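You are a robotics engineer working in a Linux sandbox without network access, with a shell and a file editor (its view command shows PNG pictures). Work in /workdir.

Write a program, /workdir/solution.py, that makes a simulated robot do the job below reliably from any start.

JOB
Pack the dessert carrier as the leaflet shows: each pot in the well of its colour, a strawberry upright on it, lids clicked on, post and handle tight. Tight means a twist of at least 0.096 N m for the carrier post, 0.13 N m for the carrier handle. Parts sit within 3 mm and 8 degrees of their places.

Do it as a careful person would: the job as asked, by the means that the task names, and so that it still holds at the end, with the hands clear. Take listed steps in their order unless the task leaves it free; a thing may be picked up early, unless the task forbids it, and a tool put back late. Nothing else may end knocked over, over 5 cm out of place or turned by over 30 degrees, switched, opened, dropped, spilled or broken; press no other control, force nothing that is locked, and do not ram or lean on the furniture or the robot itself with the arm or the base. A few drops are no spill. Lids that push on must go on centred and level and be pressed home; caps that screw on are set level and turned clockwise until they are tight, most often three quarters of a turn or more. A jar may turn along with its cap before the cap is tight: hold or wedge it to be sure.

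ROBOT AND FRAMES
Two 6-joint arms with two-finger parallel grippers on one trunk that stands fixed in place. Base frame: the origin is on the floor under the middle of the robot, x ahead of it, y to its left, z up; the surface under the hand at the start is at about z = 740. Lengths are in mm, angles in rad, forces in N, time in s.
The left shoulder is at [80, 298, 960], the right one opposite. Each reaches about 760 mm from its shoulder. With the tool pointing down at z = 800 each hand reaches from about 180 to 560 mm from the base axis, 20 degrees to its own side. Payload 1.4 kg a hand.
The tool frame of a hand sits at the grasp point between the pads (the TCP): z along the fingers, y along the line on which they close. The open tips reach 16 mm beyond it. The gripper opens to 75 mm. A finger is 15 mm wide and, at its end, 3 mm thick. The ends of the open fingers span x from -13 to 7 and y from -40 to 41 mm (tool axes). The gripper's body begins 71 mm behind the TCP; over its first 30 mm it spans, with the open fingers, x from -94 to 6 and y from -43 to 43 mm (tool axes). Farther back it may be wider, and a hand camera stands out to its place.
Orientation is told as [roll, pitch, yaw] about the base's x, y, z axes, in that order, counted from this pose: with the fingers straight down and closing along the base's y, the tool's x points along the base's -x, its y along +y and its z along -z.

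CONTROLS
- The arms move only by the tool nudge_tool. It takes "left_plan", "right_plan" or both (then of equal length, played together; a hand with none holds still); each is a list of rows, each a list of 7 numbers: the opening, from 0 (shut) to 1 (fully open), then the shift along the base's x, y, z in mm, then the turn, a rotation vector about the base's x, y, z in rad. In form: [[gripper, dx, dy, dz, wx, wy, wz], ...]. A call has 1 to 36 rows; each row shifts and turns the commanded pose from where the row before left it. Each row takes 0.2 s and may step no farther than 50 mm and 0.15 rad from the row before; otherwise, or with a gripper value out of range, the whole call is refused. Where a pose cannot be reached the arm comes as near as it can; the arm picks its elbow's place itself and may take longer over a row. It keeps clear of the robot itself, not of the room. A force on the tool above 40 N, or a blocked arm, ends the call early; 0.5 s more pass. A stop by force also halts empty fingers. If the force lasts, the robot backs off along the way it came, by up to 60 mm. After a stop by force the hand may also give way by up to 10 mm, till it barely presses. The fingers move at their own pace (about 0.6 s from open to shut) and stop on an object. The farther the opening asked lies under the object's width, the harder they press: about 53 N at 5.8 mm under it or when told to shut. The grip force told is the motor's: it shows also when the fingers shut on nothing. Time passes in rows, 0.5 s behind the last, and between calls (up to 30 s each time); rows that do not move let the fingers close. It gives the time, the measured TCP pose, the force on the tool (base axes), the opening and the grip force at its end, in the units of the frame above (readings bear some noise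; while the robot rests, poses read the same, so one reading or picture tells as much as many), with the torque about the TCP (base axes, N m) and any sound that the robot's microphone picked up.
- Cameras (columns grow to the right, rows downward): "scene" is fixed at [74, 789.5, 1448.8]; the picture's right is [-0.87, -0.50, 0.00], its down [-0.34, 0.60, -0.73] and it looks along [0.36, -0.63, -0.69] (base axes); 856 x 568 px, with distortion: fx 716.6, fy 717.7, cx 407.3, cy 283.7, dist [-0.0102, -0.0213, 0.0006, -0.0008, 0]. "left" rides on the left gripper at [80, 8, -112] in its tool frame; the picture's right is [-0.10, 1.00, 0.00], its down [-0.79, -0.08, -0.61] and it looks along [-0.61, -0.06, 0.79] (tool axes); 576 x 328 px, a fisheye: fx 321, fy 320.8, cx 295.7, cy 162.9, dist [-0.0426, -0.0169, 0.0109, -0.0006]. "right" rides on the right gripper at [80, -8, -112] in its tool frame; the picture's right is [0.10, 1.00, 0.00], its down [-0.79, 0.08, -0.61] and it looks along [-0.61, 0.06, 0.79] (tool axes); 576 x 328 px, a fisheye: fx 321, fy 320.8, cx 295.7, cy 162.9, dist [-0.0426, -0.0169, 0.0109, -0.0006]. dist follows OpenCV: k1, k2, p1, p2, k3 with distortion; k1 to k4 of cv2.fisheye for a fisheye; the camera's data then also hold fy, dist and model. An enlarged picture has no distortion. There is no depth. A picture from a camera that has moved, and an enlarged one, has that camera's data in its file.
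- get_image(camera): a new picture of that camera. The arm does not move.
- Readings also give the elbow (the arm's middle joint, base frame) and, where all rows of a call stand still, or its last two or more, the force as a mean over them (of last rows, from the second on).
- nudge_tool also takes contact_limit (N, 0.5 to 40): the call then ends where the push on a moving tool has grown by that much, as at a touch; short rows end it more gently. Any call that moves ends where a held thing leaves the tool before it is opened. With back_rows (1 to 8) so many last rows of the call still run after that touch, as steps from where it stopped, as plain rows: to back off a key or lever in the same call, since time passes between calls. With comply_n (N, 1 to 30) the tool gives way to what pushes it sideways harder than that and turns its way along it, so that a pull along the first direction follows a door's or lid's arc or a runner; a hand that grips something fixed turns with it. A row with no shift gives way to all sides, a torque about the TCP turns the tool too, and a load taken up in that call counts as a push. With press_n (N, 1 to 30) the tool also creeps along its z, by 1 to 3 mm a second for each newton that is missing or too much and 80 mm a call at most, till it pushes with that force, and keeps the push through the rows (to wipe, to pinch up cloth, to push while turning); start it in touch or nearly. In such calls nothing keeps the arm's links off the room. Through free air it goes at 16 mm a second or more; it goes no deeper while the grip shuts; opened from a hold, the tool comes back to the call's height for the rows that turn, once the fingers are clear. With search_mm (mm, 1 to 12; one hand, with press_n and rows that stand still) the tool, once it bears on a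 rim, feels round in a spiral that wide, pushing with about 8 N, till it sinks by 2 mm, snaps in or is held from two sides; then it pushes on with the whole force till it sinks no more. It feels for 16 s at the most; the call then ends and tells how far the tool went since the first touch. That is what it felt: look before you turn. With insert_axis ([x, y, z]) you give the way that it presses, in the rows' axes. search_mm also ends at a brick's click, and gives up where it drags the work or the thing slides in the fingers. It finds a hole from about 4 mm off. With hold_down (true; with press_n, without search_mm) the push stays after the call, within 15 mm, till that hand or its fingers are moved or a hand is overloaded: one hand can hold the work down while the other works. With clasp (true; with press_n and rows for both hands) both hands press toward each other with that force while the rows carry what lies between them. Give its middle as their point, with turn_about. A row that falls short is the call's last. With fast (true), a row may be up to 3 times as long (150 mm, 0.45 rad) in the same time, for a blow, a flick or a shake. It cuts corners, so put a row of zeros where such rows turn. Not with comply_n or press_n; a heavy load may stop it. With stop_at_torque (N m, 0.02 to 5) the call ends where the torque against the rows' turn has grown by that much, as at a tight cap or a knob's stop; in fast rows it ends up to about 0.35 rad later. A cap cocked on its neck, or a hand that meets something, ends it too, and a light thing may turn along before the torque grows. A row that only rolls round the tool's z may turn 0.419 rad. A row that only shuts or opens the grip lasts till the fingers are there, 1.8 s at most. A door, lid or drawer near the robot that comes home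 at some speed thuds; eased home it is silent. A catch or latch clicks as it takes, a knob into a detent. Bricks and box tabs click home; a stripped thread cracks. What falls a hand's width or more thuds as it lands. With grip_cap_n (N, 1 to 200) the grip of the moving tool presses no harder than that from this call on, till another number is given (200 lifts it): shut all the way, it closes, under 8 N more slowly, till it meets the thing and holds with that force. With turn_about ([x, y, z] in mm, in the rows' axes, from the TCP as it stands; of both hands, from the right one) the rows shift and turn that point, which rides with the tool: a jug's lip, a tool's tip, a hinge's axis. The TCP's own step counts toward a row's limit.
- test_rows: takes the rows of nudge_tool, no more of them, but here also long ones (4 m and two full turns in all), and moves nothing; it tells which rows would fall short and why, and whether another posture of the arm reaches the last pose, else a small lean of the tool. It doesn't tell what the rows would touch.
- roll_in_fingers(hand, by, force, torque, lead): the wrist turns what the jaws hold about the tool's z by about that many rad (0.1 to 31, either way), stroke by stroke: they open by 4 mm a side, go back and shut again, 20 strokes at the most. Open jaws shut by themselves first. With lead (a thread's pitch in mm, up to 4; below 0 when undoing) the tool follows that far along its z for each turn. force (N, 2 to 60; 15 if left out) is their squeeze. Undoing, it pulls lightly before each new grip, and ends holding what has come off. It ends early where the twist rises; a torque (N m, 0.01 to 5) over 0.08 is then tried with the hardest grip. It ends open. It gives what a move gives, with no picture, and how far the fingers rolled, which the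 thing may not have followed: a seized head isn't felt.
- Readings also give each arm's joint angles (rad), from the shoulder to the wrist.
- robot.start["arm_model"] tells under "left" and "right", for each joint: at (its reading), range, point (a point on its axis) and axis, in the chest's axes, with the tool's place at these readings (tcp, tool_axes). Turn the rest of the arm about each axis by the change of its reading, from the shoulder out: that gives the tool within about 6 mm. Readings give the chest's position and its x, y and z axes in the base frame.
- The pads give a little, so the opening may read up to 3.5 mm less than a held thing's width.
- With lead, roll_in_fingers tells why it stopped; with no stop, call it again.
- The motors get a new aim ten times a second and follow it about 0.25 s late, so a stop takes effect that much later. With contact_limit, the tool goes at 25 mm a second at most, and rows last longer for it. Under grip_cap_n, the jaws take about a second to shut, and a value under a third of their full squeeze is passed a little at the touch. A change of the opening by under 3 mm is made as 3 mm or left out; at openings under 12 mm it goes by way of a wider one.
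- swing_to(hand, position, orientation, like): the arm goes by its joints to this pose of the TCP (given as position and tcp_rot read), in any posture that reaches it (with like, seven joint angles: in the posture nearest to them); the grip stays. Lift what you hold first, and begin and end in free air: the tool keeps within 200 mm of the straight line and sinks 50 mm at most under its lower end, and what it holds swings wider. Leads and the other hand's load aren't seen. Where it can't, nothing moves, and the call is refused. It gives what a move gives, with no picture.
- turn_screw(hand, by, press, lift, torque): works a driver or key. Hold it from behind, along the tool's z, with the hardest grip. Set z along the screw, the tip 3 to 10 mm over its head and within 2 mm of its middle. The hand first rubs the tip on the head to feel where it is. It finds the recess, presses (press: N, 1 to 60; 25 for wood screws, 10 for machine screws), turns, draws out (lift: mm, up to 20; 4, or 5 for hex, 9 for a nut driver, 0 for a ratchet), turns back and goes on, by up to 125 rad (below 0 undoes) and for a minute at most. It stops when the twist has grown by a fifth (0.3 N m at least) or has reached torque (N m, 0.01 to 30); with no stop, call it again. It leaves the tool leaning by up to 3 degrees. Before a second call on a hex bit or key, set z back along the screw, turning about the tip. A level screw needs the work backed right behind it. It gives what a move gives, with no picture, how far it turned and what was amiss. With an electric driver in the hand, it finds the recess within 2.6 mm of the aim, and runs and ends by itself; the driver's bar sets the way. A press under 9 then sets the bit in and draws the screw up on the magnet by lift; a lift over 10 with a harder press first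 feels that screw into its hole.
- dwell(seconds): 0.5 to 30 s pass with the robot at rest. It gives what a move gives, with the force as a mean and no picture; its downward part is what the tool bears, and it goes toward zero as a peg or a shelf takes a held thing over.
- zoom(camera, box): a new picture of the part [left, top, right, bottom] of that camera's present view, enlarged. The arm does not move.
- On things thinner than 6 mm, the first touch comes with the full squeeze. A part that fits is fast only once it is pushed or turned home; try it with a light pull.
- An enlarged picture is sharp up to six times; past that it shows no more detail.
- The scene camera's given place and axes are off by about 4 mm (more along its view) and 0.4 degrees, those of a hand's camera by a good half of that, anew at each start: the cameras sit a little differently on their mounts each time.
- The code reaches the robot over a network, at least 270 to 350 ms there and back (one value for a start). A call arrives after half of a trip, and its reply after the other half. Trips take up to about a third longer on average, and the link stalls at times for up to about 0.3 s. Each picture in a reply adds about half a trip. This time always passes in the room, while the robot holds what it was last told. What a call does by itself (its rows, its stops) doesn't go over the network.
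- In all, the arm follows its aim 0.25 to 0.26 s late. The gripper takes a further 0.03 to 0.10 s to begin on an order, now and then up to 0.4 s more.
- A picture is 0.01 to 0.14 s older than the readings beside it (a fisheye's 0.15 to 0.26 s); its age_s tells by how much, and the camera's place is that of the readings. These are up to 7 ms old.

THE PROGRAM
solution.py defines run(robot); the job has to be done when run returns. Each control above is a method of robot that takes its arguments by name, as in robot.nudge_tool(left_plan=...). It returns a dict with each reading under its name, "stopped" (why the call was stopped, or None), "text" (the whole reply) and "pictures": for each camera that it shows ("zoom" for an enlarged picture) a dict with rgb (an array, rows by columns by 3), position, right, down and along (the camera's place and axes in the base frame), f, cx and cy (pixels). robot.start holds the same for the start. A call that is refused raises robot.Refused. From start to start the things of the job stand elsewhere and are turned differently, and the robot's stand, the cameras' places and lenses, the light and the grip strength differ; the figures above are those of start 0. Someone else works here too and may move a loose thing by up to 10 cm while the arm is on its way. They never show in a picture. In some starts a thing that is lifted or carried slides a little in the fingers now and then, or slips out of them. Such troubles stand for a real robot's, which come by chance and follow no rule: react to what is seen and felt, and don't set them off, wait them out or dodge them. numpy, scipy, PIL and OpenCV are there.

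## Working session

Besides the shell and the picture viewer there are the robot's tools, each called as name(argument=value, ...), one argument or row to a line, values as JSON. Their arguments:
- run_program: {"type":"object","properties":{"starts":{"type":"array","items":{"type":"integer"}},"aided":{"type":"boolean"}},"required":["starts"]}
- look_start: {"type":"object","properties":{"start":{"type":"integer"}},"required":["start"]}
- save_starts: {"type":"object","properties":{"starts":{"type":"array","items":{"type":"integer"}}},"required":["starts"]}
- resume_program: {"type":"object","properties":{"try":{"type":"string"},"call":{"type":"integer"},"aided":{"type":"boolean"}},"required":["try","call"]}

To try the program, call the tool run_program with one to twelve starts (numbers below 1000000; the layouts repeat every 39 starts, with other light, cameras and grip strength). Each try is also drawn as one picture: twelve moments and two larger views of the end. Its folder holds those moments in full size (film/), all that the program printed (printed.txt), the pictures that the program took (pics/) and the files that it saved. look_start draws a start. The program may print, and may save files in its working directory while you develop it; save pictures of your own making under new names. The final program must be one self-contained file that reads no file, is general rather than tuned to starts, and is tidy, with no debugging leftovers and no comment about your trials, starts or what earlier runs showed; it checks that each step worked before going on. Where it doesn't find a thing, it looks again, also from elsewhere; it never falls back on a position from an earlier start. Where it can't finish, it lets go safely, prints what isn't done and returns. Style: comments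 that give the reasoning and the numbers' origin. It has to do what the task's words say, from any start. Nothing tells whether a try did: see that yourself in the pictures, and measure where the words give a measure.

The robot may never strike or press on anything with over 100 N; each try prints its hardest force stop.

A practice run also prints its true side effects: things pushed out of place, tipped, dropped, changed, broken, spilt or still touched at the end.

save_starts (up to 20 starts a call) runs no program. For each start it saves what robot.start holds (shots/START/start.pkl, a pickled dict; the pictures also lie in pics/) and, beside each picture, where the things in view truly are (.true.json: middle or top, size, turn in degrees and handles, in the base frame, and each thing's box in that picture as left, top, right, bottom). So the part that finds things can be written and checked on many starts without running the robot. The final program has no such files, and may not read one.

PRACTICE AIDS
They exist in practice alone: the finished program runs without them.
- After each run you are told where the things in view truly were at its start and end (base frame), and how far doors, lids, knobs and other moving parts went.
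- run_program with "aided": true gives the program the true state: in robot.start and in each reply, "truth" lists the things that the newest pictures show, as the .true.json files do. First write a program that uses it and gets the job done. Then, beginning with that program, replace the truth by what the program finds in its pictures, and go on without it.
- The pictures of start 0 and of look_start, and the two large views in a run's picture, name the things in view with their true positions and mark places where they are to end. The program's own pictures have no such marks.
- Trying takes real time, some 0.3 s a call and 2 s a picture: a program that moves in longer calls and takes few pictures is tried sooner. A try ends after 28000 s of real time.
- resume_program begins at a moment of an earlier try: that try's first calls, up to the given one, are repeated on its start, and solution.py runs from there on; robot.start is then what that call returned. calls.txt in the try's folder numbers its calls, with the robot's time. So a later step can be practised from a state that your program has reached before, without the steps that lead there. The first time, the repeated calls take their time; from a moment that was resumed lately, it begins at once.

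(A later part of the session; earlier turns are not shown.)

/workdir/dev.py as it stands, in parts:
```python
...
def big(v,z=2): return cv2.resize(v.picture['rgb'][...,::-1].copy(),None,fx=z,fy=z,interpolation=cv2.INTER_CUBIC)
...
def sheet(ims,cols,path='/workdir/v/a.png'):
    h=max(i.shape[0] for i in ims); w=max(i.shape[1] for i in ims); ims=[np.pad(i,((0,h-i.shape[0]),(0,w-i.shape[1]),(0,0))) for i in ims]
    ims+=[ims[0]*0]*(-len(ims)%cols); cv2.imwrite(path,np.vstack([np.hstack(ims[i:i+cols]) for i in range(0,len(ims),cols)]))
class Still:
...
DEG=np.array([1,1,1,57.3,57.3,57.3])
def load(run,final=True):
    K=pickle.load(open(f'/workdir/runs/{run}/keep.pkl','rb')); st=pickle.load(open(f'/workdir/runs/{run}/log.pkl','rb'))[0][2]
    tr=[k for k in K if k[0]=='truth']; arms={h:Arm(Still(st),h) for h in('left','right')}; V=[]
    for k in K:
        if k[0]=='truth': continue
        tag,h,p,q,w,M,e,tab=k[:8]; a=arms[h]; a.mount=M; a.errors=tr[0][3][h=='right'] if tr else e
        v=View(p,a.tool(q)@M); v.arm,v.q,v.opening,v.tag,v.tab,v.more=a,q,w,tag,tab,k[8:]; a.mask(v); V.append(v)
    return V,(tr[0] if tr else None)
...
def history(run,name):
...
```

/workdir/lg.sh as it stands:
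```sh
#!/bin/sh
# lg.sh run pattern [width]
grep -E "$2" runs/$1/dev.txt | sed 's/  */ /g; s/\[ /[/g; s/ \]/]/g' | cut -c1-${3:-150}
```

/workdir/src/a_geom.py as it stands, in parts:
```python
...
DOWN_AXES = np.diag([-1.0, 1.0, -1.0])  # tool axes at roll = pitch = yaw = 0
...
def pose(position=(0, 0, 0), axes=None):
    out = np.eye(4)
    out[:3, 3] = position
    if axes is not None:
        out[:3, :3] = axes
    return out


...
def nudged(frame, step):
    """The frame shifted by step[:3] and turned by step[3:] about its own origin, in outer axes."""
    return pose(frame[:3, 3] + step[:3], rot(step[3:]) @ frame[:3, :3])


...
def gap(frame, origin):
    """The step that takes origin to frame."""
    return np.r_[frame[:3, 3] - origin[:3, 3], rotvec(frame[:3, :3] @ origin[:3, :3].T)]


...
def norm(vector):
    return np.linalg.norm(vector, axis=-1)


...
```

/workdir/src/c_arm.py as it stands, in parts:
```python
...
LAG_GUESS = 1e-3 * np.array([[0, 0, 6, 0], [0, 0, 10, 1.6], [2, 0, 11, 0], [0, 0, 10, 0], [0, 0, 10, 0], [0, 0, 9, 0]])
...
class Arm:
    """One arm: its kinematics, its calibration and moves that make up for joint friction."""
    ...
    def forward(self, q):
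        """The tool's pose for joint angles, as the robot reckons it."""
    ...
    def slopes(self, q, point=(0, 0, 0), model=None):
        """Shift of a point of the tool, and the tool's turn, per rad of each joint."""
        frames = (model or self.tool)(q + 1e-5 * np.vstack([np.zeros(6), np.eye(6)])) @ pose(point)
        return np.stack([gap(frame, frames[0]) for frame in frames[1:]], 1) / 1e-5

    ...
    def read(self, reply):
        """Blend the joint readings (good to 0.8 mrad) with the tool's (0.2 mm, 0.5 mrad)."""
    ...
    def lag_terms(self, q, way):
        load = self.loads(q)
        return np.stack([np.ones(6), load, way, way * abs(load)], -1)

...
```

```bash
cd /workdir && sed 's/  */ /g; s/\[ /[/g' runs/016_start8/dev.txt | awk '$1>=140' | grep -v -E "aim|travel" | cut -c1-140
```

```text
142 base 0.87 233 [2.13 1.72 0.39 -0.09 -0.16 0.38] [0.24 0.39 0.51 0.31 0.22 0.24]
142 CHECK strawberry 0.62 25 [-1.09 0.82 0.01 -0. -0.01 -0. ]
142 CKPT put a strawberry on the brown pot None
142 plan lid [378.5 -218.63 740.05] 0.6 1 0.26 1
145 hover lid [-0.29 2.4 0.99 -0.01 -0.02 -0. ]
147 near 0.93 88 [-0.25 0.23 0.48 -0. -0.01 0. ]
152 grip lid 58.1 3.4 -0.5 [-0.49 -0.25 -0.92 0.02 0.02 -0.05]
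153 put -0.6 2
154 STOPPED nudge_tool stopped in row 6 (right hand): the held thing left the tool; the commanded pose is now the measured one
155 TROUBLE the right arm was stopped on its way: stopped in row 6 (right hand): the held thing left the tool; the commanded pose is now the
186 base 0.0 0 [0. 0. 0. 0. 0. 0.] [4. 4. 3. 0.46 0.46 1.72]
186 base 0.88 46 [-0.55 -2.57 1.18 0.05 -0.02 0.03] [2.03 2.21 2.31 0.45 0.46 1.16]
186 base 0.0 0 [-1.89 -1.33 0.26 0. -0.01 -0.2 ] [3.48 3.75 2.99 0.46 0.46 1.69]
186 base 0.86 319 [-2.63 -5.09 -0.05 -0.03 -0.09 -0.5 ] [0.43 1. 1.07 0.33 0.32 0.26]
186 base 0.8 339 [-0.31 -3.3 0.4 -0.01 -0.04 -0.2 ] [0.69 1.07 1.08 0.35 0.34 0.3 ]
186 base 0.8 216 [-2.85 -4.71 -0.26 0.01 0.01 -0.38] [0.68 0.86 1.31 0.39 0.38 0.31]
186 base 0.78 151 [0.1 -1.9 0.77 0.03 -0.04 -0.15] [0.61 1.33 1.44 0.4 0.39 0.39]
186 base 0.0 0 [0. 0. 0. 0. 0. 0.] [4. 4. 3. 0.46 0.46 1.72]
186 base 0.93 80 [-2.92 -2.15 -1.84 0.04 -0.06 -0.65] [1.81 1.8 2.34 0.42 0.43 0.59]
186 base 1.0 23 [-2.96 0.28 -0.96 0.01 0.03 -0.1 ] [1.78 2.64 2.49 0.46 0.45 1.46]
186 base 0.8 236 [-2.57 -0.16 -1.45 -0.03 -0.07 -0.24] [0.55 0.97 1.3 0.25 0.31 0.27]
186 base 0.77 342 [-1.61 -2.82 -2.39 -0.1 -0.12 -0.53] [0.66 0.82 1.07 0.25 0.29 0.24]
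186 base 0.79 268 [-2.18 -1.49 -0.24 -0.06 -0.07 -0.11] [0.58 0.49 0.99 0.32 0.32 0.23]
186 base 0.76 248 [0.17 -3.98 -1.71 0.03 -0.26 -0.49] [0.77 1.07 1.48 0.3 0.33 0.3 ]
186 base 0.15 48 [1.37 -1.41 0.82 0.02 0.03 0.02] [3.41 2.37 2.03 0.45 0.44 1.51]
186 base 0.03 10 [-0.81 -0.91 -0.55 0.01 -0.02 0.15] [2.71 2.81 2.64 0.46 0.46 1.56]
186 base 0.0 0 [-0. -0.21 -0.11 0. -0. 0.04] [4. 4. 3. 0.46 0.46 1.72]
186 base 0.0 0 [0.69 0.22 0.26 -0.01 0.01 0.15] [4. 4. 3. 0.46 0.46 1.72]
186 base 0.0 0 [0. 0. 0. 0. 0. 0.] [4. 4. 3. 0.46 0.46 1.72]
186 base 0.8 215 [-1.46 -2. -0.47 0.01 -0.02 -2.16] [0.69 0.89 1.33 0.39 0.38 0.31]
186 base 0.0 0 [-0.33 0.25 -0.3 -0.01 -0.01 -0.02] [4. 4. 3. 0.46 0.46 1.72]
186 base 0.07 9 [0.21 0.26 0.15 0. 0. -0.17] [3.83 2.03 2.82 0.46 0.46 1.63]
186 base 0.03 12 [0.26 2.02 0.56 -0.01 -0. 0.15] [3.58 2.28 2.53 0.46 0.46 1.59]
186 base 0.01 2 [4.51 1.05 3.41 -0.12 0.11 0.95] [3.45 3.73 2.59 0.45 0.46 1.59]
186 base 0.8 237 [-1.35 2.44 -1.12 -0.03 -0.05 -2.02] [0.54 0.98 1.29 0.26 0.31 0.26]
186 base 0.77 342 [-0.5 -0.17 -2.07 -0.1 -0.08 -2.34] [0.65 0.81 1.06 0.24 0.29 0.24]
186 base 0.02 4 [1. -1.16 0.4 0.01 0.02 0.1 ] [3.64 3.29 2.92 0.46 0.46 1.7 ]
186 base 0.76 249 [0.82 1.97 -0.52 -0.02 -0.21 -2.2 ] [0.79 1.07 1.49 0.3 0.33 0.3 ]
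186 plan lid [402.34 -320.43 740.39] 0.4 1 0.26 35
188 hover lid [-0.09 -1.36 0.39 0. -0. 0. ]
190 near 0.94 89 [0.19 0.1 0.61 -0.01 -0. -0. ]
196 grip lid 58.2 4.3 -1.2 [0.55 -1.05 0.25 -0.28 -0.13 -0.31]
197 put -0.6 4
199 held lid 0.79 64 [-0.38 -0.02 0. 0.01 -0.36 -0. ] [0.52 0.32 1.05 0.52 0.87 0.57]
199 base 0.83 124 [0.86 4.39 0.7 0.06 -0.08 0.47] [0.36 0.55 0.73 0.36 0.32 0.24]
203 dip [-0.97 -1.09 1.91 -0.76 1.25 -0.03] [-0.02 -0.34 2.63] 59.3
204 press 4 [-0.73 -1.57 1.49 -0.79 1.26 -0.14] [0.07 -0.1 3.54] 60.1 False
205 press 6 [-1.01 -1.44 0.91 -0.93 1.22 -0.05] [-0.23 -0.12 6.16] 60.1 False
208 press 9 [-0.93 -1.64 0.33 -0.91 1.3 -0.13] [0.23 0.11 10.75] 59.7 False
209 SOUND snap
209 press 12 [-0.56 -1.87 -0.61 -0.92 1.32 -0.15] [-0.09 0.23 14.2 ] 59.5 True
213 base 0.79 227 [1.7 -2.01 1.44 0.13 -0.16 -0.39] [0.23 0.41 0.5 0.26 0.24 0.18]
213 CHECK lid 0.8 76 [-0.44 0.48 0.73 0.03 -0.07 -0. ]
213 CKPT click a lid onto the yellow pot None
213 plan lid [462.9 -212.77 740.21] 0.5 1 0.26 0
215 hover lid [-0.97 -0.84 0.41 -0. 0. -0. ]
217 near 0.96 91 [0.03 0.45 0.57 -0. 0.01 -0. ]
224 grip lid 59.1 2.5 -1.2 [-0.13 -1.01 0.09 0.19 0.24 -0.13]
225 put -0.0 7
227 held lid 0.71 59 [-0.67 0.2 -0.04 -0.05 -0.23 0.01] [0.52 0.29 1.02 0.51 0.75 0.57]
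227 base 0.84 179 [-2.47 1.38 0.62 0.04 -0.21 0.29] [0.36 0.37 0.47 0.21 0.22 0.23]
236 dip [-0.64 -1.1 1.46 -0.24 0.94 -0.26] [0.23 -0.09 2.01] 60.3
237 press 4 [-0.23 -1.34 0.75 -0.26 0.92 -0.28] [-0.28 -0.18 4.45] 60.3 False
238 press 6 [-0.46 -1.18 0.26 -0.29 0.91 -0.27] [0.12 0.28 6.78] 60.3 False
241 SOUND snap
241 press 9 [-0.63 -1.29 -1.21 -0.31 0.83 -0.2 ] [1.19 0.36 12.65] 59.8 True
245 base 0.86 211 [2.28 -2.11 2.03 -0.07 -0.46 -0.51] [0.3 0.36 0.43 0.18 0.2 0.2 ]
245 CHECK lid 0.75 72 [-0.19 0.47 0.17 0.05 0.01 -0. ]
245 CKPT click a lid onto the brown pot None
246 CKPT draw the hands back 529.8
```

```bash
cd /workdir && sed 's/  */ /g; s/\[ /[/g' runs/016_start10/dev.txt | awk '/keeper disc on/{f=1} f' | grep -v -E "aim|travel|hover|near|STOPPED" | cut -c1-230
```

```text
202 CKPT put the keeper disc on None
202 plan handle [285.56 -356.32 747.54] 1.5 1 0.26 1
214 grip handle 17.3 35.0 -2.9 [-2.08 0.5 0.85 1.39 0.18 0.02]
216 held handle 0.86 49 [0.49 0.43 -0.84 0.06 -0.06 0.15] [0.4 0.28 0.87 0.56 1.39 0.38]
216 meeting [[0.56 0.83 -0.02 300. ]
 [-0.69 0.48 0.54 -80. ]
 [0.46 -0.3 0.84 950. ]
 [0. 0. 0. 1. ]] 0.11437002180768818 139.27402734216443
221 offer 1.0 36 [-4.23 -2.42 1.31 0.11 -0.59 -0.49]
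227 grip handle 20.9 35.3 -0.8 [0.59 -1.2 1.05 -0.07 -0.1 -0.08]
231 uses [[4.94 4.49 0.36 0.45 0.55 0.72 1.05 1.27 1.39 1.6 1.79 2.61]
 [5.63 5.78 5.3 1.23 1.45 1.53 1.52 1.51 1.54 1.58 1.64 2.53]]
231 put 0.4 0
233 held handle 1.0 27 [-0.3 -0.19 -0.42 0.02 -0.38 -0.05] [0.46 0.27 1.08 0.57 1.21 0.43]
233 base 0.89 81 [0.57 -0.8 2.29 -0.01 -0.04 0.12] [0.7 0.52 0.57 0.33 0.38 0.8 ]
241 dip [0. 0.] [-0.71 0.18 5.55 1.31 0.71 -0.24] [-0.74 1.23 1.76]
242 lower [0.21 -0.25 4.87 1.31 0.43 -0.26] [1.03 0.33 8.5 ]
245 turn 180 True [-0.33 0.73 -1.22 0.39 0.34 -179.63] [0.38 -1.78 3.15] [-0.14 -0.14 0.06] 20.6 [-0.14, -0.14, 0.06] [2.98 -6.82 22. -6.82 -11.51 -17.84]
246 pull 3.4 4.8 [1.32 -1.23 -0.22]
249 CKPT put the handle on 607.2
249 plan handle [291.53 17.58 864.3 ] 0.9 0 0.13 18
251 base 0.91 50 [1.32 0.64 1.98 -0.1 -0.04 0.07] [0.81 0.68 0.66 0.42 0.44 1.66]
257 grip handle 20.6 35.5 0.0 [-1.34 0.24 -0.08 0.15 -0.05 -0.06]
260 turn 180 True [-4.62 -1.99 -0.14 1.17 0.57 179.64] [1.06 -1.09 0.59] [0.03 -0.04 0.05] 20.6 [0.03, -0.04, 0.05] [-0.13 -12.34 18.28 2.09 -3.82 -7.52]
263 plan handle [292.84 18.21 864.3 ] 0.9 0 0.13 0
265 base 0.92 55 [0.5 -0.3 2.12 -0.08 -0.04 -0.04] [0.8 0.69 0.7 0.41 0.44 1.66]
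271 grip handle 20.6 35.4 -0.6 [1.28 -0.52 -1.08 -0.24 0.15 0.21]
274 turn 180 True [-4.22 -1.48 -0.25 0.74 -0.51 179.94] [0.95 -1.36 -0.17] [-0.03 -0.05 0.06] 20.6 [-0.03, -0.05, 0.06] [-5.16 -19.12 27.2 -5.23 10.61 -17.4 ]
277 plan handle [293.34 17.92 864.3 ] 0.9 0 0.13 18
279 base 0.9 53 [-0.27 0.3 2.13 -0.09 -0.06 -0. ] [0.84 0.7 0.76 0.42 0.44 1.67]
286 grip handle 20.6 35.4 -0.5 [1.11 -0.5 -1.06 -0.72 -0.19 0.16]
289 turn 180 True [-3.55 -0.84 -0.17 -1. 0.57 -179.78] [0.89 -0.95 -0.08] [-0.07 -0.13 0.02] 20.6 [-0.07, -0.13, 0.02] [-12.7 -20.93 32.41 -9.47 -11.78 -18.99]
292 plan handle [293.07 18.22 864.3 ] 0.9 0 0.13 0
294 base 0.85 53 [-0.14 0.21 1.77 -0.08 -0.04 -0.04] [0.81 0.7 0.73 0.43 0.44 1.66]
301 grip handle 20.6 34.8 0.0 [0.18 -0.2 -1.29 -0.71 -0.04 -0.04]
304 turn 180 True [-4.13 -0.93 0.1 -1.62 0.68 -179.96] [0.4 -1.98 -0.32] [-0.13 -0.14 0.05] 20.6 [-0.13, -0.14, 0.05] [-11.34 -24.49 41.1 -21.96 -7.05 -14.22]
307 plan handle [292.93 18.43 864.3 ] 0.9 0 0.13 18
309 base 0.87 54 [0.37 -0.07 2.2 -0.07 -0.04 -0. ] [0.83 0.7 0.75 0.42 0.44 1.67]
319 grip handle 19.2 34.1 -0.3 [0.4 -0.14 -5.37 -1.05 -0.06 0.02]
322 turn 180 True [-4.14 -0.19 -0.02 -1.16 1.54 -179.9 ] [0.04 -1.39 0.53] [-0.14 -0.3 0.06] 19.2 [-0.14, -0.3, 0.06] [-16. -27.46 45.69 -26.68 -16.32 -20.37]
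325 plan handle [293.3 18.36 864.3 ] 0.9 0 0.13 0
327 base 0.9 57 [0.04 0.37 1.7 -0.08 -0.04 -0.04] [0.84 0.67 0.77 0.41 0.44 1.66]
337 grip handle 19.2 34.4 -0.4 [-0.15 1.5 -8.43 -0.06 -0.09 0.05]
340 turn 180 True [-1.86 4.33 1.1 -0.74 2.52 -179.48] [0.71 -1.5 -2.18] [-0.13 -0.37 0.06] 19.2 [-0.13, -0.37, 0.06] [-9.97 -24.53 46.64 -36.22 -26.47 -22.01]
343 plan handle [293.34 18.73 864.3 ] 0.9 0 0.13 18
345 base 0.87 55 [1.15 6.4 2.17 -0.19 -0.04 -0.02] [0.81 0.69 0.71 0.42 0.44 1.66]
355 grip handle 19.0 34.4 -0.8 [1.04 -0.41 -9.64 -0.32 -0.34 -0.15]
358 turn 180 True [-5.79 2.26 0.33 1.9 -1.71 179.97] [1.41 -2.65 -0.1 ] [0.1 -0.15 0.02] 19.0 [0.1, -0.15, 0.02] [-11.77 -20.67 41.72 -34.31 -10.66 -14.75]
361 plan handle [294.49 25.13 864.3 ] 0.9 0 0.13 0
363 base 0.91 58 [-1.17 2.84 1.6 -0.08 -0.05 -0.05] [0.88 0.7 0.87 0.43 0.45 1.66]
373 grip handle 19.0 35.3 -0.8 [1.29 -1.55 -10.01 -0.75 -0.14 -0.1 ]
376 turn 180 False [4.39 5.13 -0.32 1.46 2. -117.27] [0. -0.5 0.5] [-0.05 0. 0.04] 19.0 [-0.01, -0.01, -0.03] [1.17 -0.22 0.03 0.13 0.11 0.84]
379 plan handle [293.32 27.96 864.3 ] 3.0 1 0.26 18
382 base 0.93 50 [2.38 5.16 2.01 -0.07 0.03 0.03] [0.59 0.86 0.62 0.43 0.4 1.66]
388 grip handle 20.6 35.3 0.5 [0.38 -0.12 1.42 0.08 0.06 -0.39]
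390 turn 100 False [0.5 0.18 0.5 -0.03 -0.04 -1.06] [0.5 0. 0.3] [-0.01 0.04 -0.02] 20.6 [0.03, 0.05, -0.03] [0.44 0.01 -0.03 -0.04 0.07 0.31]
393 CKPT tighten the handle 1015.8
394 CKPT draw the hands back 1021.0
```

```bash
cd /workdir && cat > t_drift.py <<'E'
exec(open('dev.py').read())
run,name=sys.argv[1:3]; a,H=history(run,name)
L=pickle.load(open(f'runs/{run}/log.pkl','rb'))
for i,rows,q,w,f,t in H:
    if int(sys.argv[3])<=i<=int(sys.argv[4]) and len(rows)>int(sys.argv[5]): print(i,len(rows),(rows[-1]-q)*1e3,gap(a.forward(rows[-1]),a.forward(q))*DEG,round(w),f)
E
python3 t_drift.py 016_start10 left 228 376 5 | sed 's/  */ /g; s/\[ /[/g' | cut -c1-150; python3 -c "
import pickle,numpy as np
np.set_printoptions(linewidth=200,suppress=True,precision=5)
L=pickle.load(open('runs/016_start10/log.pkl','rb')); print(np.array(L[273][1]['left_plan'])[:6])"
```

```text
232 21 [-5.61 11.24 19.9 -14.55 -13.91 8.64] [-1.31 1.05 -8.1 0.18 1.26 0.8 ] 21 [-0.06 -0.23 0.94]
234 6 [-9.06 13.85 -12.45 3.69 -14.34 -14.88] [2.19 -0.51 -0.99 -0.42 0.72 -0.36] 21 [-1.62 1.56 -0.04]
242 6 [-1.57 27.49 34.41 -33.36 17.88 0.08] [-0.19 5.04 -18.92 1.87 0.48 0.09] 21 [1.03 0.33 8.5 ]
243 36 [8.62 31.99 -3.17 -16.1 16.7 -19.25] [2.02 -1.73 -11.49 1.15 -0.3 -1.58] 21 [-1.8 2.4 3.6]
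244 36 [4.01 -10.38 25.22 -20.26 -9.94 -24.86] [-2.52 -0.58 -2.87 -0.6 0.22 -1.67] 21 [-1. -0.3 3.3]
245 20 [2.98 -6.82 22. -6.82 -11.51 -17.84] [-4.47 1.57 -3.55 0.03 0.76 -1.21] 21 [0.38 -1.78 3.15]
249 8 [1.66 -27.85 -1.94 -4.68 -0.21 2.73] [0.03 -1.24 10.04 -1.67 -1.04 0.06] 33 [-0.15 0.18 -0.74]
250 30 [-4.83 17.78 -17.71 5.98 15.93 10.3 ] [5.69 0.36 -2.13 0.82 -0.45 0.91] 42 [-1.14 1.63 -0.89]
252 7 [-5.72 16.09 14.25 -10.45 13.74 -8.01] [1.79 4.64 -9.65 1.41 0.22 -0.09] 42 [-0.07 -0.47 0.79]
254 6 [-2.38 14.54 17.77 -10.24 2.63 -6.15] [-1.72 3.7 -9.61 1.04 0.78 -0.21] 42 [-0.25 -0.19 0.84]
258 36 [3.63 24.73 -9.85 -7.72 -7.84 -21.92] [0.72 -3.48 -6.3 0.12 0.41 -1.52] 21 [-2.4 0.2 1.7]
259 36 [-2.38 -15.03 21.4 5.81 -9.88 -22.58] [-3.9 4.85 -0.18 0.12 0.63 -1.19] 21 [-0.7 -2.1 2.7]
260 20 [-0.13 -12.34 18.28 2.09 -3.82 -7.52] [-3.47 3.71 -0.45 0.18 0.39 -0.42] 21 [1.06 -1.09 0.59]
263 7 [-4.95 -11.96 -17.54 4.37 0.32 -5.56] [3.71 -1.8 8.7 -1.17 -0.94 -0.03] 33 [-0.47 0.16 -0.84]
264 30 [-1.29 12.19 -5.97 1.72 16.05 16.51] [3.63 0.68 -3.2 0.86 -0.38 1.07] 42 [-1.37 1.27 -1. ]
266 7 [2.13 24.17 7.72 -9.6 18.44 3.03] [1.32 1.98 -10.92 1.64 0.11 0.11] 42 [0.01 -0.33 0.6 ]
268 6 [-4.71 25.31 10.72 -15.24 13.27 0.73] [2.36 3.3 -11.83 1.38 0.28 0.35] 42 [-0.11 -0.31 1. ]
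272 36 [1.93 23.88 -0.56 -20.82 -8.38 -24.81] [1.55 -3.41 -8.25 -0.1 0.24 -1.59] 21 [-1.5 -0.1 0.9]
273 36 [-3.03 -22.82 32.34 -5.88 -13.49 -24.13] [-4.16 4.55 -0.24 -0.42 0.49 -1.25] 21 [1. -2.5 -0.1]
274 20 [-5.16 -19.12 27.2 -5.23 10.61 -17.4 ] [-0.13 6.36 -0.14 0.35 -0.51 -0.68] 21 [0.95 -1.36 -0.17]
277 7 [-12.27 -21.32 -2.03 -7.97 3.35 -12.59] [5.79 0.68 7.94 -1.41 -1.33 -0. ] 33 [-0.1 -0.42 -0.91]
278 30 [-6.42 7.94 7.92 -6.42 13.29 9.1 ] [3.71 2.78 -5.2 0.86 -0.2 0.93] 42 [-0.87 0.77 -0.57]
280 7 [-1.77 15.16 32.82 -28.13 14.85 -4.6 ] [0.32 4.3 -14.01 1.43 0.17 -0.12] 42 [-0.02 -0.22 0.83]
282 7 [-6.21 13.12 34.07 -28.46 17.05 -6.89] [0.85 6.63 -13.52 1.49 0.05 0.01] 42 [-0.16 -0.23 0.41]
287 36 [-0.84 11.92 12.38 -27.82 -12.61 -25.68] [0.87 -2.09 -7.18 -0.49 0.21 -1.52] 21 [-1.9 0.5 0.4]
288 36 [-3.95 -23.49 36.5 -8.71 -15.78 -23.66] [-4.53 4.99 -1.11 -0.44 0.62 -1.2 ] 21 [0.6 -2.4 0.2]
289 20 [-12.7 -20.93 32.41 -9.47 -11.78 -18.99] [-1.36 6.04 -1.12 -0.47 0.46 -0.36] 21 [0.89 -0.95 -0.08]
292 7 [-9.29 -20.98 11.19 -19.73 3.76 -9.53] [4.63 0.55 4.51 -1.28 -1.27 0. ] 33 [-0.57 -0.04 -0.75]
293 30 [-4.87 7.21 22.51 -22.85 15.72 14.43] [4.11 2.06 -8.66 0.82 -0.41 1.15] 42 [-1.3 1.42 -0.46]
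295 7 [-8.68 17.19 33.79 -36.13 16.56 -10.67] [3.49 5.14 -14.96 1.33 -0.09 -0.07] 42 [0.34 -0.1 0.77]
297 7 [-8.55 20.5 37.73 -40.01 19.28 -12.09] [2.55 6.68 -17.01 1.58 -0.05 -0.14] 42 [0.01 -0.42 0.71]
302 36 [-0.91 10.18 21.93 -45.42 -13.91 -26.06] [1.75 -3.39 -8.95 -0.97 -0.1 -1.55] 21 [-2.3 0.2 0.3]
303 36 [-6.95 -24.64 40.37 -14.72 -16.06 -28.52] [-3.26 5.26 -1.66 -0.62 0.47 -1.3 ] 21 [1.5 -3.1 0.3]
304 20 [-11.34 -24.49 41.1 -21.96 -7.05 -14.22] [-0.82 5.87 -1.98 -0.61 0.03 -0.16] 21 [0.4 -1.98 -0.32]
307 7 [-14.68 -12.93 7.11 -17.63 3.99 -22.24] [6.81 0.97 2.77 -1.1 -1.16 -0.4 ] 33 [-0.1 -0.09 -1.08]
308 30 [-5.39 5.9 36.22 -36.86 14.42 6.92] [4.08 2.1 -11.62 0.74 -0.41 0.75] 42 [-1.17 1.25 -0.88]
310 7 [-3.07 10.42 56.02 -49.2 17.03 -7.8 ] [0.12 5.76 -18.24 1.43 -0.02 -0.22] 42 [0.05 0.01 0.35]
312 7 [-7.61 21.07 45.11 -50.13 16.44 -12.23] [2.17 5.9 -18.92 1.38 -0.02 -0.21] 42 [0.12 -0.29 0.41]
320 36 [-2.64 -33.03 55.03 -51.98 -17.63 -28.85] [-1.81 1.02 -1.95 -1.8 -0.57 -1.65] 19 [1.4 -2.2 0.1]
321 36 [-7.35 -26.43 44.65 -19.65 -19.71 -30.74] [-3.46 4.84 -2.25 -0.86 0.52 -1.43] 19 [-0.1 -2.8 -0.3]
322 20 [-16. -27.46 45.69 -26.68 -16.32 -20.37] [-0.59 5.69 -2.29 -1.12 0.29 -0.25] 19 [0.04 -1.39 0.53]
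325 7 [-11.69 -13.59 29.77 -36.59 2.15 -14.35] [4.99 1.03 -2.77 -0.96 -0.91 -0.14] 31 [-0.25 -0.5 -0.31]
326 30 [-5.39 11.1 40.55 -47.24 15.5 9.91] [5.4 0.92 -14.51 0.74 -0.49 0.92] 42 [-1.37 1.78 -0.99]
328 7 [-7.62 23.76 49.18 -59.95 15.02 -12.45] [3.93 3.71 -20.99 1.2 -0.1 -0.23] 42 [-0.19 -0.39 0.97]
330 7 [-7.01 32.62 44.9 -61.36 14.94 -12.52] [3.26 4.06 -22.72 1.33 0.05 -0.27] 42 [0.01 -0.22 1.19]
331 6 [-0.78 33.27 20.15 -50.38 16.86 -0.37] [5.37 -1.04 -17.01 0.8 -0.57 0.07] 42 [-1.37 0.95 -0.26]
334 6 [-2.03 36.91 15.81 -43.43 15.2 -0.29] [5.21 -0.6 -17.17 0.99 -0.26 0.15] 42 [-1.09 0.91 -0.35]
338 36 [-0.89 15.16 25.74 -54.74 -15.28 -28.35] [2.4 -4.37 -11.75 -1.04 -0.07 -1.69] 19 [-2.3 1.3 -0.1]
339 36 [-0.87 -22.87 45.18 -29.32 -19.76 -20.86] [-4.49 1.83 -3.59 -1.08 0.46 -1.23] 19 [2. -3.5 -1.1]
340 20 [-9.97 -24.53 46.64 -36.22 -26.47 -22.01] [-2.48 1.7 -3.66 -1.73 0.58 -0.69] 19 [0.71 -1.5 -2.18]
343 7 [-10. 26.35 30.17 -46.12 3.7 -12. ] [6.15 -1.1 -16.53 0.52 0.13 -0.11] 31 [-1.32 1.41 -1.16]
344 30 [-8.04 12.21 55.44 -60.57 15.31 9.71] [6.06 1.6 -18.65 0.84 -0.38 1.05] 42 [-0.82 0.8 -0.57]
346 7 [-6.11 19.96 54.03 -74.9 15.82 -11.21] [5.17 1.8 -20.74 0.65 -0.67 -0.25] 42 [0.35 -0.92 0.46]
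348 7 [-6.37 31.54 60.72 -78.3 15.39 -10.41] [2.81 4.24 -26.14 1.24 -0.04 -0.19] 42 [-0.04 -0.34 1.05]
349 6 [-1.49 35.13 29.95 -58.26 -2.11 -0.3 ] [2.59 -2.34 -19.49 0.19 0.36 0.06] 42 [-0.42 1.2 -0.11]
350 6 [-1.09 -8.33 53.4 -69.52 15.81 4.6 ] [3.39 0.91 -10.55 -0.39 -1.63 0.39] 42 [1.42 -1.41 0.6 ]
351 6 [0.32 31.1 25.39 -52.04 17.93 0.97] [4.57 -0.48 -17.49 0.9 -0.55 0.09] 42 [-1.79 1.09 -0.55]
352 6 [-1.38 -13.72 64.91 -75.93 18.39 -13.03] [2.19 3.04 -11.7 -0.19 -1.74 -0.59] 42 [1.42 -1.33 0.2 ]
356 36 [-0.47 8.83 25.96 -51.02 -17.27 -25.59] [1.64 -4.35 -9.49 -1.23 -0.06 -1.57] 19 [-2.2 1. 0.3]
357 36 [-6.61 -27.33 51.59 -29.62 -16.59 -31.26] [-3. 4.53 -3.76 -0.94 0.26 -1.47] 19 [0.2 -1.7 -1. ]
358 20 [-11.77 -20.67 41.72 -34.31 -10.66 -14.75] [0.41 3.3 -3.61 -1.09 -0.09 -0.17] 19 [1.41 -2.65 -0.1 ]
361 7 [-11.48 21.23 47.08 -56.96 3.9 -21.69] [6.11 -0.14 -18.95 0.47 0.11 -0.57] 31 [-1.77 1.27 -0.95]
362 30 [-5.76 13.19 69.67 -60.68 14. 7.22] [2.72 3.58 -22.55 1.44 0.28 0.77] 42 [-0.09 -0.17 0.44]
364 7 [-2.12 22.56 60.02 -75.94 15.74 -10.55] [2.93 1.98 -23.07 0.95 -0.36 -0.45] 42 [-0.05 -1.06 0.86]
366 7 [-7.26 38.21 49.16 -73.24 15.02 -13.03] [4.11 3.26 -25.35 1.25 -0.02 -0.29] 42 [-0.22 -0.49 0.34]
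367 6 [-2.34 33.77 38.46 -72.56 18.59 -2.26] [5.92 -0.29 -21.52 0.74 -0.77 0.05] 42 [-0.93 1. -0.01]
368 6 [-1.63 -6.09 57.41 -75.31 13.36 -0.57] [3.15 0.88 -12.22 -0.44 -1.51 0.11] 42 [1.26 -1.76 0.17]
369 6 [0.83 31.85 32.29 -57.79 -4.23 0.51] [1.23 -2.71 -18.72 0.09 0.43 -0.03] 42 [-1.26 1.32 -0.36]
370 6 [0.36 -11.12 64.46 -79.26 13.08 -1.55] [1.89 1.07 -12.27 -0.52 -1.57 -0.06] 42 [1.16 -1.56 0.3 ]
374 36 [6.43 6.59 29.94 -65.21 -21.71 -25.7 ] [0.73 -8.22 -9.68 -1.92 -0.34 -2.01] 19 [-1.9 2. 0.4]
375 36 [24. -54.91 81.93 -2.43 -85.03 -455.75] [-10.83 0.99 -2.66 -2.74 0.11 -27.64] 19 [-0.1 1.3 0.6]
[[ 0.      -0.12582  0.03114  0.15719 -0.00132 -0.00219 -0.03489]
 [ 0.      -0.13285  0.04557 -0.04259 -0.00138 -0.00224 -0.03488]
 [ 0.      -0.13768  0.05764 -0.12678 -0.00087 -0.00181 -0.03487]
 [ 0.      -0.18111  0.11571 -0.04543 -0.00105 -0.00194 -0.03487]
 [ 0.      -0.14665  0.08175 -0.04748 -0.00116 -0.00203 -0.03486]
 [ 0.      -0.11224  0.0475  -0.04981 -0.00128 -0.00212 -0.03485]]
```

```bash
cd /workdir && cat > t_drift2.py <<'E'
exec(open('dev.py').read())
run=sys.argv[1]; L=pickle.load(open(f'runs/{run}/log.pkl','rb'))
for name in('left','right'):
    a,H=history(run,name); prev=None; out=[]
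    for i,rows,q,w,f,t in H:
        if prev is not None and len(rows)>8 and L[i][2]['stopped'] is None:
            way=np.sign(rows[-1]-rows[-6]); res=rows[-1]-q-(a.lag_terms(q,way)*LAG_GUESS).sum(1)
            out.append(f"{i}{'T' if 'stop_at_torque' in L[i][1] else ''}:{(a.slopes(q,model=a.forward)@res)[2]:.0f}")
        if L[i][2]['stopped']: out.append('STOP')
        prev=q
    print(name,' '.join(out))
E
python3 t_drift2.py 016_start10; python3 t_drift2.py 016_start33
```

```text
left 4:3 6:4 8:3 10:1 12:2 14:0 16:3 32:8 34:-1 36:2 38:4 40:0 72:4 80T:0 85:3 93T:-0 98:1 107T:-0 112:2 120T:-0 125:1 134T:-0 139:2 147T:-1 152:0 STOP 166:2 STOP 179:-6 219:5 232:3 243T:-5 244T:-8 245T:-8 250:-12 258T:-0 259T:-5 260T:-5 264:3 272T:-2 273T:-5 274T:-5 278:-15 287T:-1 288T:-6 289T:-5 293:-19 302T:-3 303T:-6 304T:-6 308:-22 320T:-7 321T:-7 322T:-7 326:-8 338T:-6 339T:-8 340T:-8 344:-29 356T:2 357T:-8 358T:-8 362:-27 374T:1 STOP 380:-1
right 17:-0 19:2 21:4 23:4 25:-0 27:3 29:0 31:3 41:2 43:0 45:4 47:5 49:2 58:4 65T:-4 71:1 180:-1 182:4 194:6 203:1 217:8 230:5 231:4 381:7 STOP 394:0
left 4:3 6:4 8:4 10:0 12:3 14:1 16:2 32:5 34:5 36:0 38:0 40:-1 48:2 66:3 76:2 84:-1 104:3 116:3 124:5 132:14 136:-1 138:-1 140:2 142:3 144:3 146:-2 148:2 150:-2 152:1 185:2 196T:-5 201:1 211T:-4 216:-2 226T:-4 231:0 239T:-5 244:-1 256T:-5 261:-3 269T:-5 274:-0 282T:-5 287:0 STOP 304:4 STOP 318:6 328:5 330:10 335:-1 340:1
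right 17:-1 19:3 21:5 23:4 25:-1 27:4 29:0 31:3 41:7 43:2 45:6 47:-1 85:5 95:5 103:1 153:0 155:3 157:3 166:-20 STOP 184:-0
```

```bash
cd /workdir && cat > t_drift3.py <<'E'
exec(open('dev.py').read())
run=sys.argv[1]; L=pickle.load(open(f'runs/{run}/log.pkl','rb')); name='left'
def hist(f):
    a=Arm(Still(L[0][2]),name); C=a.forward(a.q); out=[]
    for i,(n,k,r) in enumerate(L):
        if n=='swing_to' and k['hand']==name: C=pose(k['position'],Rotation.from_euler('xyz',k['orientation']).as_matrix()@DOWN_AXES)
        if n=='nudge_tool' and name+'_plan' in k:
            for row in k[name+'_plan']: C=nudged(C,f(np.array(row[1:])))
            a.read(r)
            if i in(250,264,278,293,308,326,344,362): out.append(gap(C,a.forward(a.q))*DEG)
    return np.array(out)
print(hist(lambda r:r).T)
print(hist(lambda r:np.r_[r[:3].round(1),r[3:]]).T)
print(hist(lambda r:np.r_[r[:3],r[3:].round(3)]).T)
print(hist(lambda r:np.r_[r[:3]*(norm(r[:3])>0.2),r[3:]]).T[:3])
for i in (243,244,258,259,260): print(np.array(L[i][1]['left_plan']).sum(0), L[i][2]['text'].split('\n')[9:11])
E
python3 t_drift3.py 016_start10
```

```text
[[  5.69   3.63   3.71   4.11   4.08   5.4    6.06   2.72]
 [  0.36   0.68   2.78   2.06   2.1    0.92   1.6    3.58]
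 [ -2.13  -3.2   -5.2   -8.66 -11.62 -14.51 -18.65 -22.55]
 [  0.82   0.86   0.86   0.82   0.74   0.74   0.84   1.44]
 [ -0.45  -0.38  -0.2   -0.41  -0.41  -0.49  -0.38   0.28]
 [  0.91   1.07   0.93   1.15   0.75   0.92   1.05   0.77]]
[[ 5.98  3.68  3.42  3.69  3.02  3.74  3.98  0.99]
 [ 0.74  1.22  1.42  0.55  0.73  0.75  1.84  4.25]
 [-1.54 -1.51 -1.14 -1.35 -1.3  -1.29 -2.47 -5.37]
 [ 0.82  0.86  0.86  0.82  0.74  0.74  0.84  1.44]
 [-0.45 -0.38 -0.2  -0.41 -0.41 -0.49 -0.38  0.28]
 [ 0.91  1.07  0.93  1.15  0.75  0.92  1.05  0.77]]
[[  5.69   3.63   3.71   4.11   4.08   5.4    6.06   2.72]
 [  0.36   0.68   2.78   2.06   2.1    0.92   1.6    3.58]
 [ -2.13  -3.2   -5.2   -8.66 -11.62 -14.51 -18.65 -22.55]
 [  1.4    0.61   0.03  -0.78  -1.73  -2.39  -3.31  -3.36]
 [ -0.76  -0.29   0.31   0.62   0.56   0.59   0.78   1.8 ]
 [  0.27  -0.11  -0.86  -1.57  -2.43  -2.86  -3.2   -4.35]]
[[  6.59   6.81  13.54  20.38  25.77  31.03  35.58  32.81]
 [  0.81   0.38  -2.1   -7.38 -11.85 -18.38 -22.93 -26.59]
 [ -1.53  -1.65  -1.27  -2.18  -2.99  -4.28  -6.45  -8.98]]
[ 0.   -4.73 -5.87  3.5  -0.05 -0.05 -1.27] ['right_position: [256.7, -398.8, 1019.4]', 'right_tcp_rot: [-0.014, 0.068, -0.487]']
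[ 0.   -8.25  5.56  7.69 -0.05 -0.07 -1.25] ['right_position: [257.1, -399.0, 1019.4]', 'right_tcp_rot: [-0.014, 0.066, -0.487]']
[ 0.   -7.08 -7.01 -8.49 -0.03 -0.07 -1.28] ['right_position: [257.8, -399.5, 1019.5]', 'right_tcp_rot: [-0.012, 0.066, -0.491]']
[  0.   -12.3   11.73   5.82  -0.04  -0.07  -1.25] ['right_position: [257.9, -399.5, 1019.5]', 'right_tcp_rot: [-0.012, 0.066, -0.491]']
[ 0.   -0.24  3.37 -0.52 -0.02 -0.04 -0.62] ['left_elbow: [125.0, 212.1, 1207.8]', 'right_position: [258.0, -399.5, 1019.5]']
```

```bash
cd /workdir && cat > t_v.py <<'E'
exec(open('dev.py').read())
V,_=load(sys.argv[1]); ims=[]
for v in V:
    n,t=v.tag.split(' ',1)
    if int(sys.argv[3])<=int(n)<=int(sys.argv[4]) and any(t.startswith(w) for w in sys.argv[2].split(',')):
        im=big(v,1); cv2.putText(im,v.tag,(5,18),0,.6,(0,0,255),2); ims.append(im)
sheet(ims[:12],3)
E
python3 t_v.py 016_start10 "hover handle" 300 400
```

```text
(no output)
```

View /workdir/v/a.png

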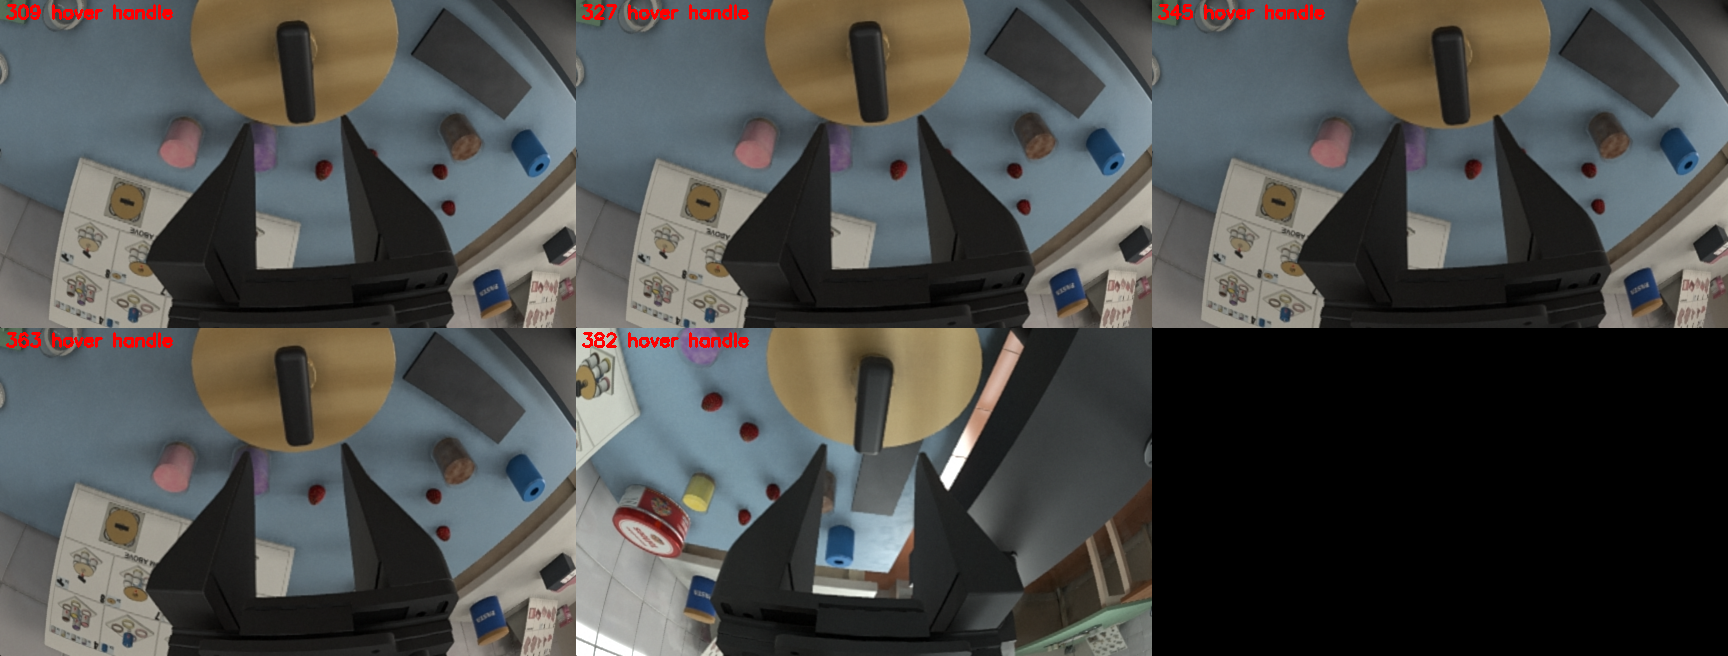

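```bash
cd /workdir && sed 's/  */ /g; s/\[ /[/g' runs/016_start23/dev.txt | awk '/put the handle on/{f=1} f' | grep -E "turn|base|grip|TROU|SOUND" | cut -c1-125; ./lg.sh 016_start23 "pull|lower"
```

```text
293 base 0.9 55 [1.55 2.5 2.44 -0.08 -0.04 0.01] [0.71 0.72 0.64 0.41 0.42 0.87]
299 grip handle 20.7 33.7 -0.3 [-0.36 -0.88 0.76 -0.22 -0.12 0.25]
302 turn 180 True [-3.84 -3.6 -0.26 -1.2 -0.9 -179.83] [0.66 -1.85 2.29] [-0.04 -0.05 0.03] 20.7 [-0.04, -0.05, 0.03] [1.32 -
307 base 0.95 57 [1.13 -0.41 2.88 -0.05 -0.04 -0.1 ] [0.74 0.73 0.71 0.42 0.41 0.87]
313 grip handle 20.7 33.2 -0.3 [-0.12 -1.1 -0.12 -0.11 0.15 0.04]
316 turn 180 True [-4.32 -4. -0.21 1.42 1.31 179.85] [1.38 -2.39 1.89] [0.11 -0.03 0.07] 20.7 [0.11, -0.03, 0.07] [2.86 -12.7
321 base 0.9 52 [-0.65 0.24 2.84 -0.04 -0.04 -0.07] [0.77 0.75 0.75 0.42 0.42 0.89]
328 grip handle 20.7 33.7 -0.2 [0.3 0.17 -1.26 -0.31 0.82 0.05]
331 turn 180 True [-5.13 -4.1 -0.43 1.84 1.26 179.87] [0.36 -1.41 0.11] [0.02 -0.07 0.01] 20.7 [0.02, -0.07, 0.01] [2.95 -15.
336 base 0.95 56 [0.02 -0.08 2.88 -0.04 -0.03 0.09] [0.75 0.75 0.74 0.42 0.42 0.86]
342 grip handle 20.7 34.3 -0.0 [0.2 0.4 0.32 0.28 -0.03 -0.43]
345 turn 180 True [-5.25 -4.8 -0.21 1.91 1.35 179.99] [0.48 -1.52 0.38] [-0.09 -0.14 0.08] 20.7 [-0.09, -0.14, 0.08] [1.95 -1
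350 base 0.92 54 [0.08 0.06 2.95 -0.05 -0.05 -0.18] [0.76 0.76 0.76 0.42 0.43 0.88]
356 grip handle 20.7 33.3 -0.3 [0.6 -0.68 1.46 -0.14 0.27 0. ]
359 turn 180 True [-4.73 -4.39 -0.52 -1.65 -1.7 -179.62] [1.53 -1.57 1.09] [-0.01 -0.01 0.03] 20.7 [-0.01, -0.01, 0.03] [4.62
364 base 0.89 56 [-0.38 -0.32 2.63 -0.05 -0.06 -0.04] [0.74 0.74 0.71 0.42 0.43 0.86]
373 grip handle 20.7 34.1 -0.0 [0.15 0.02 1.34 -0.63 1.06 0.1 ]
376 turn 180 True [-4.69 -3.86 -0.1 -1.47 -1.11 -179.98] [0.59 -0.97 -0.13] [-0.08 -0.16 0.06] 20.7 [-0.08, -0.16, 0.06] [2.4
381 base 0.95 57 [-0. 0.04 2.76 -0.05 -0.05 0.06] [0.74 0.76 0.73 0.42 0.42 0.88]
388 grip handle 20.7 34.3 -0.0 [-0.1 0.78 -1.25 -0.63 0.68 -0.27]
391 turn 180 True [-4.52 -4.03 -0.17 -1.11 -1.3 -179.89] [1.65 -1.17 1.57] [-0.04 -0.02 0.05] 20.7 [-0.04, -0.02, 0.05] [1.96
396 base 0.9 53 [-0.55 -0.21 2.46 -0.04 -0.08 0.15] [0.71 0.73 0.68 0.42 0.41 0.8 ]
403 grip handle 20.7 33.4 0.0 [0.08 0.22 -0.64 -0.62 1.02 -0.69]
406 turn 180 False [-0.42 -3.18 -0.2 -0.12 -1.27 -118.12] [0.9 0.7 -0.3] [-0.01 0.01 -0.07] 20.7 [0.02, 0.02, -0.02] [0.41 -0
412 base 0.86 49 [-3.4 0.34 2.36 0.04 -0.06 -0.04] [0.67 0.93 0.67 0.42 0.4 1.67]
418 grip handle 20.5 33.7 0.8 [-0.03 0.71 0.06 0.05 -0.09 -0.19]
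420 turn 120 False [0.46 0.93 -0.15 0.51 -0.25 -1.87] [0.8 1.3 0. ] [-0.04 0.08 -0.04] 20.5 [-0.03, 0.1, -0.15] [0.54 0.06 0.
97 lower [0.19 -3.55 3.65 -1.66 1.92 -0.47] [-2.29 -1.98 4.76]
100 pull 3.4 4.6 [0.59 1.32 -5.69]
242 lower [0.08 -2.2 2.95 -1.52 2. 0.61] [1.02 0.74 9.97]
284 lower [1.62 -0.14 4.73 1.24 0.5 -0.23] [0.5 1.53 8.58]
288 pull 2.9 3.7 [1.94 -1.46 0.19]
```

```bash
cd /workdir && for s in 33 12; do ./lg.sh 016_start$s "site|carried|STOP|SHORT|place|TROUB|grip base|plan|slab|SOUND" 170 | grep -v -E "plan post|torque grew"; done
```

```text
46 slab 0.79 110 [8.32 7.32 4.06 0.04 -0.06 0.38]
46 slab 0.72 109 [4.12 0.34 3.63 -0.04 0.38 -0.43]
46 site 8.7 [626.77 55.18] [-216. -48.] ['pink pot', 'strawberry', 'lid', 'lid']
46 plan pink pot [376.43 131.59 739.9] 0.0 0 0.26 33
56 place pink pot 0.1 1 [420. 176.]
65 plan strawberry [464.7 118.91 740.11] 0.0 0 0.26 33
75 place strawberry 0.9 1 [452. 236.]
83 plan lid [368.7 30.41 740.45] 0.4 1 0.26 5
94 place lid 1.6 1 [464. -144.]
102 plan lid [460.55 15.96 740.48] 0.3 0 0.26 33
115 place lid 1.6 1 [468. 304.]
123 plan base [626.77 55.18 740.] 2.0 0 0.7 31
131 grip base 7.0 52.9 -1.5 [-0.01 -1.34 0.48 -0.21 0.02 -0.22]
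133 carried True [-3.66 2.24 0.16 0.64 0.51 0.05] [-0.78 1.58 3.74] 7.0
317 plan cool pack [630.57 410.66 739.84] 0.7 0 0.55 1
48 slab 0.71 110 [-2.29 5.61 4. 0.03 0.24 0.59]
48 slab 0.73 112 [1.23 -0.88 3.32 -0.1 0.11 -0.17]
48 site 5.2 [523.51 49.28] [-120. -48.] ['lid', 'lid']
48 plan lid [369.73 -14.25 739.98] 0.6 0 0.26 31
61 place lid 3.0 3 [400. 468.]
69 plan lid [431.27 -105.72 740.42] 0.4 1 0.26 3
80 place lid 1.4 1 [348. -152.]
88 plan base [523.51 49.28 740.] 0.0 0 0.26 32
101 grip base 7.0 55.2 -1.6 [-2.17 0.95 -1.8 0.62 0.16 0.04]
102 carried True [-2.81 0.27 -0.62 0.25 0.48 -0.16] [0.62 -0.61 4.66] 7.0
252 plan cool pack [630.71 494.66 739.87] 1.5 0 0.55 2
254 plan cool pack [608.56 566.33 739.97] 2.0 0 0.7 5
256 plan cool pack [603.1 586.48 741.57] 2.0 0 0.7 5
```

```bash
cd /workdir && sed 's/  */ /g; s/\[ /[/g' runs/016_start33/dev.txt | awk '$1>=133 && $1<=215' | grep -v -E "aim|travel" | cut -c1-170
```

```text
133 carried True [-3.66 2.24 0.16 0.64 0.51 0.05] [-0.78 1.58 3.74] 7.0
137 base 0.82 236 [2.68 -0.01 2.71 -0.17 -0.34 -0.08] [0.33 0.38 0.27 0.18 0.17 0.23]
137 CKPT bring the base within reach None
156 plan post [383.72 -365.46 748.19] 0.8 1 0.26 35
158 hover post [3.83 3.01 0.12 0.05 0.03 -0. ]
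160 near 0.42 34 [-0.32 -0.56 -0.18 -0.07 0. 0. ]
164 grip post 16.8 35.5 0.6 [-0.47 0.43 -0.15 -0.07 -0.11 -0.12]
165 put 0.8 14
167 held post 0.82 55 [-0.15 0.05 -0.15 -0.1 -0.27 0.03] [1.07 0.22 1.27 0.27 0.99 0.56]
167 base 0.79 203 [-5.77 2.78 2.05 0.02 -0.17 0.17] [0.27 0.28 0.43 0.26 0.3 0.17]
176 dip [0. 0.] [-0. -2.24 2.57 -0.52 1.01 -0.29] [-1.54 -1.6 1.36]
177 lower [0.12 -1.91 2.13 -0.48 0.96 -0.32] [-1.38 -1.15 6.33]
178 STOPPED nudge_tool stopped in row 11 (right hand): the torque grew by the amount asked; the commanded pose is now the measured one
179 turn 180 False [1.88 -1.26 1.04 0.29 -0.07 -46.73] [0.2 0.3 -0.5] [-0.07 0.14 -0.03] 16.8 [-0.1, 0.27, -0.05] [-0.46 0.17 0.01 -1.12 1.8 8.3 ]
180 pull 2.9 3.9 [1.29 1.48 -4.67]
183 CKPT put the post on 396.0
183 plan post [403.55 15.19 756. ] 0.9 0 0.13 32
186 base 0.93 244 [0.31 -2.2 -0.44 -0.19 -0.01 -0.16] [0.28 0.27 0.57 0.29 0.29 0.18]
186 hover post [0.31 -2.2 0. 0. 0. -0.16]
188 near 0.58 45 [0.67 0.43 0.19 -0.07 -0.06 -0. ]
195 grip post 16.8 37.1 -0.2 [0.67 0.26 -1.51 -0.64 0.76 0.66]
197 turn 180 True [0.32 -2.41 0.04 -1.13 2.06 179.65] [4.23 -1.81 0.26] [0.19 0.32 0.05] 17.0 [0.19, 0.32, 0.05] [5.89 6.78 -27.48 40.8 -8.8 -7.36]
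200 plan post [403.86 12.99 756. ] 0.9 0 0.13 14
202 base 0.93 258 [0.66 1.06 -0.46 -0.27 0.12 0.32] [0.26 0.25 0.55 0.29 0.29 0.18]
202 hover post [0.66 1.06 0. 0. 0. 0.32]
204 near 0.56 43 [0.93 0.56 0.05 -0.02 0.01 0. ]
210 grip post 16.8 37.1 -0.1 [0.03 1.01 -0.6 -0.37 0.75 0.32]
212 turn 180 True [-1.93 -4.68 -0.32 -0.52 2.14 179.51] [2.99 -1.07 -0.05] [0.05 0.13 0.01] 17.0 [0.05, 0.13, 0.01] [1.74 5.15 -26.26 40.31 -3.66 -9.11]
215 plan post [404.52 14.05 756. ] 0.9 0 0.13 32
```

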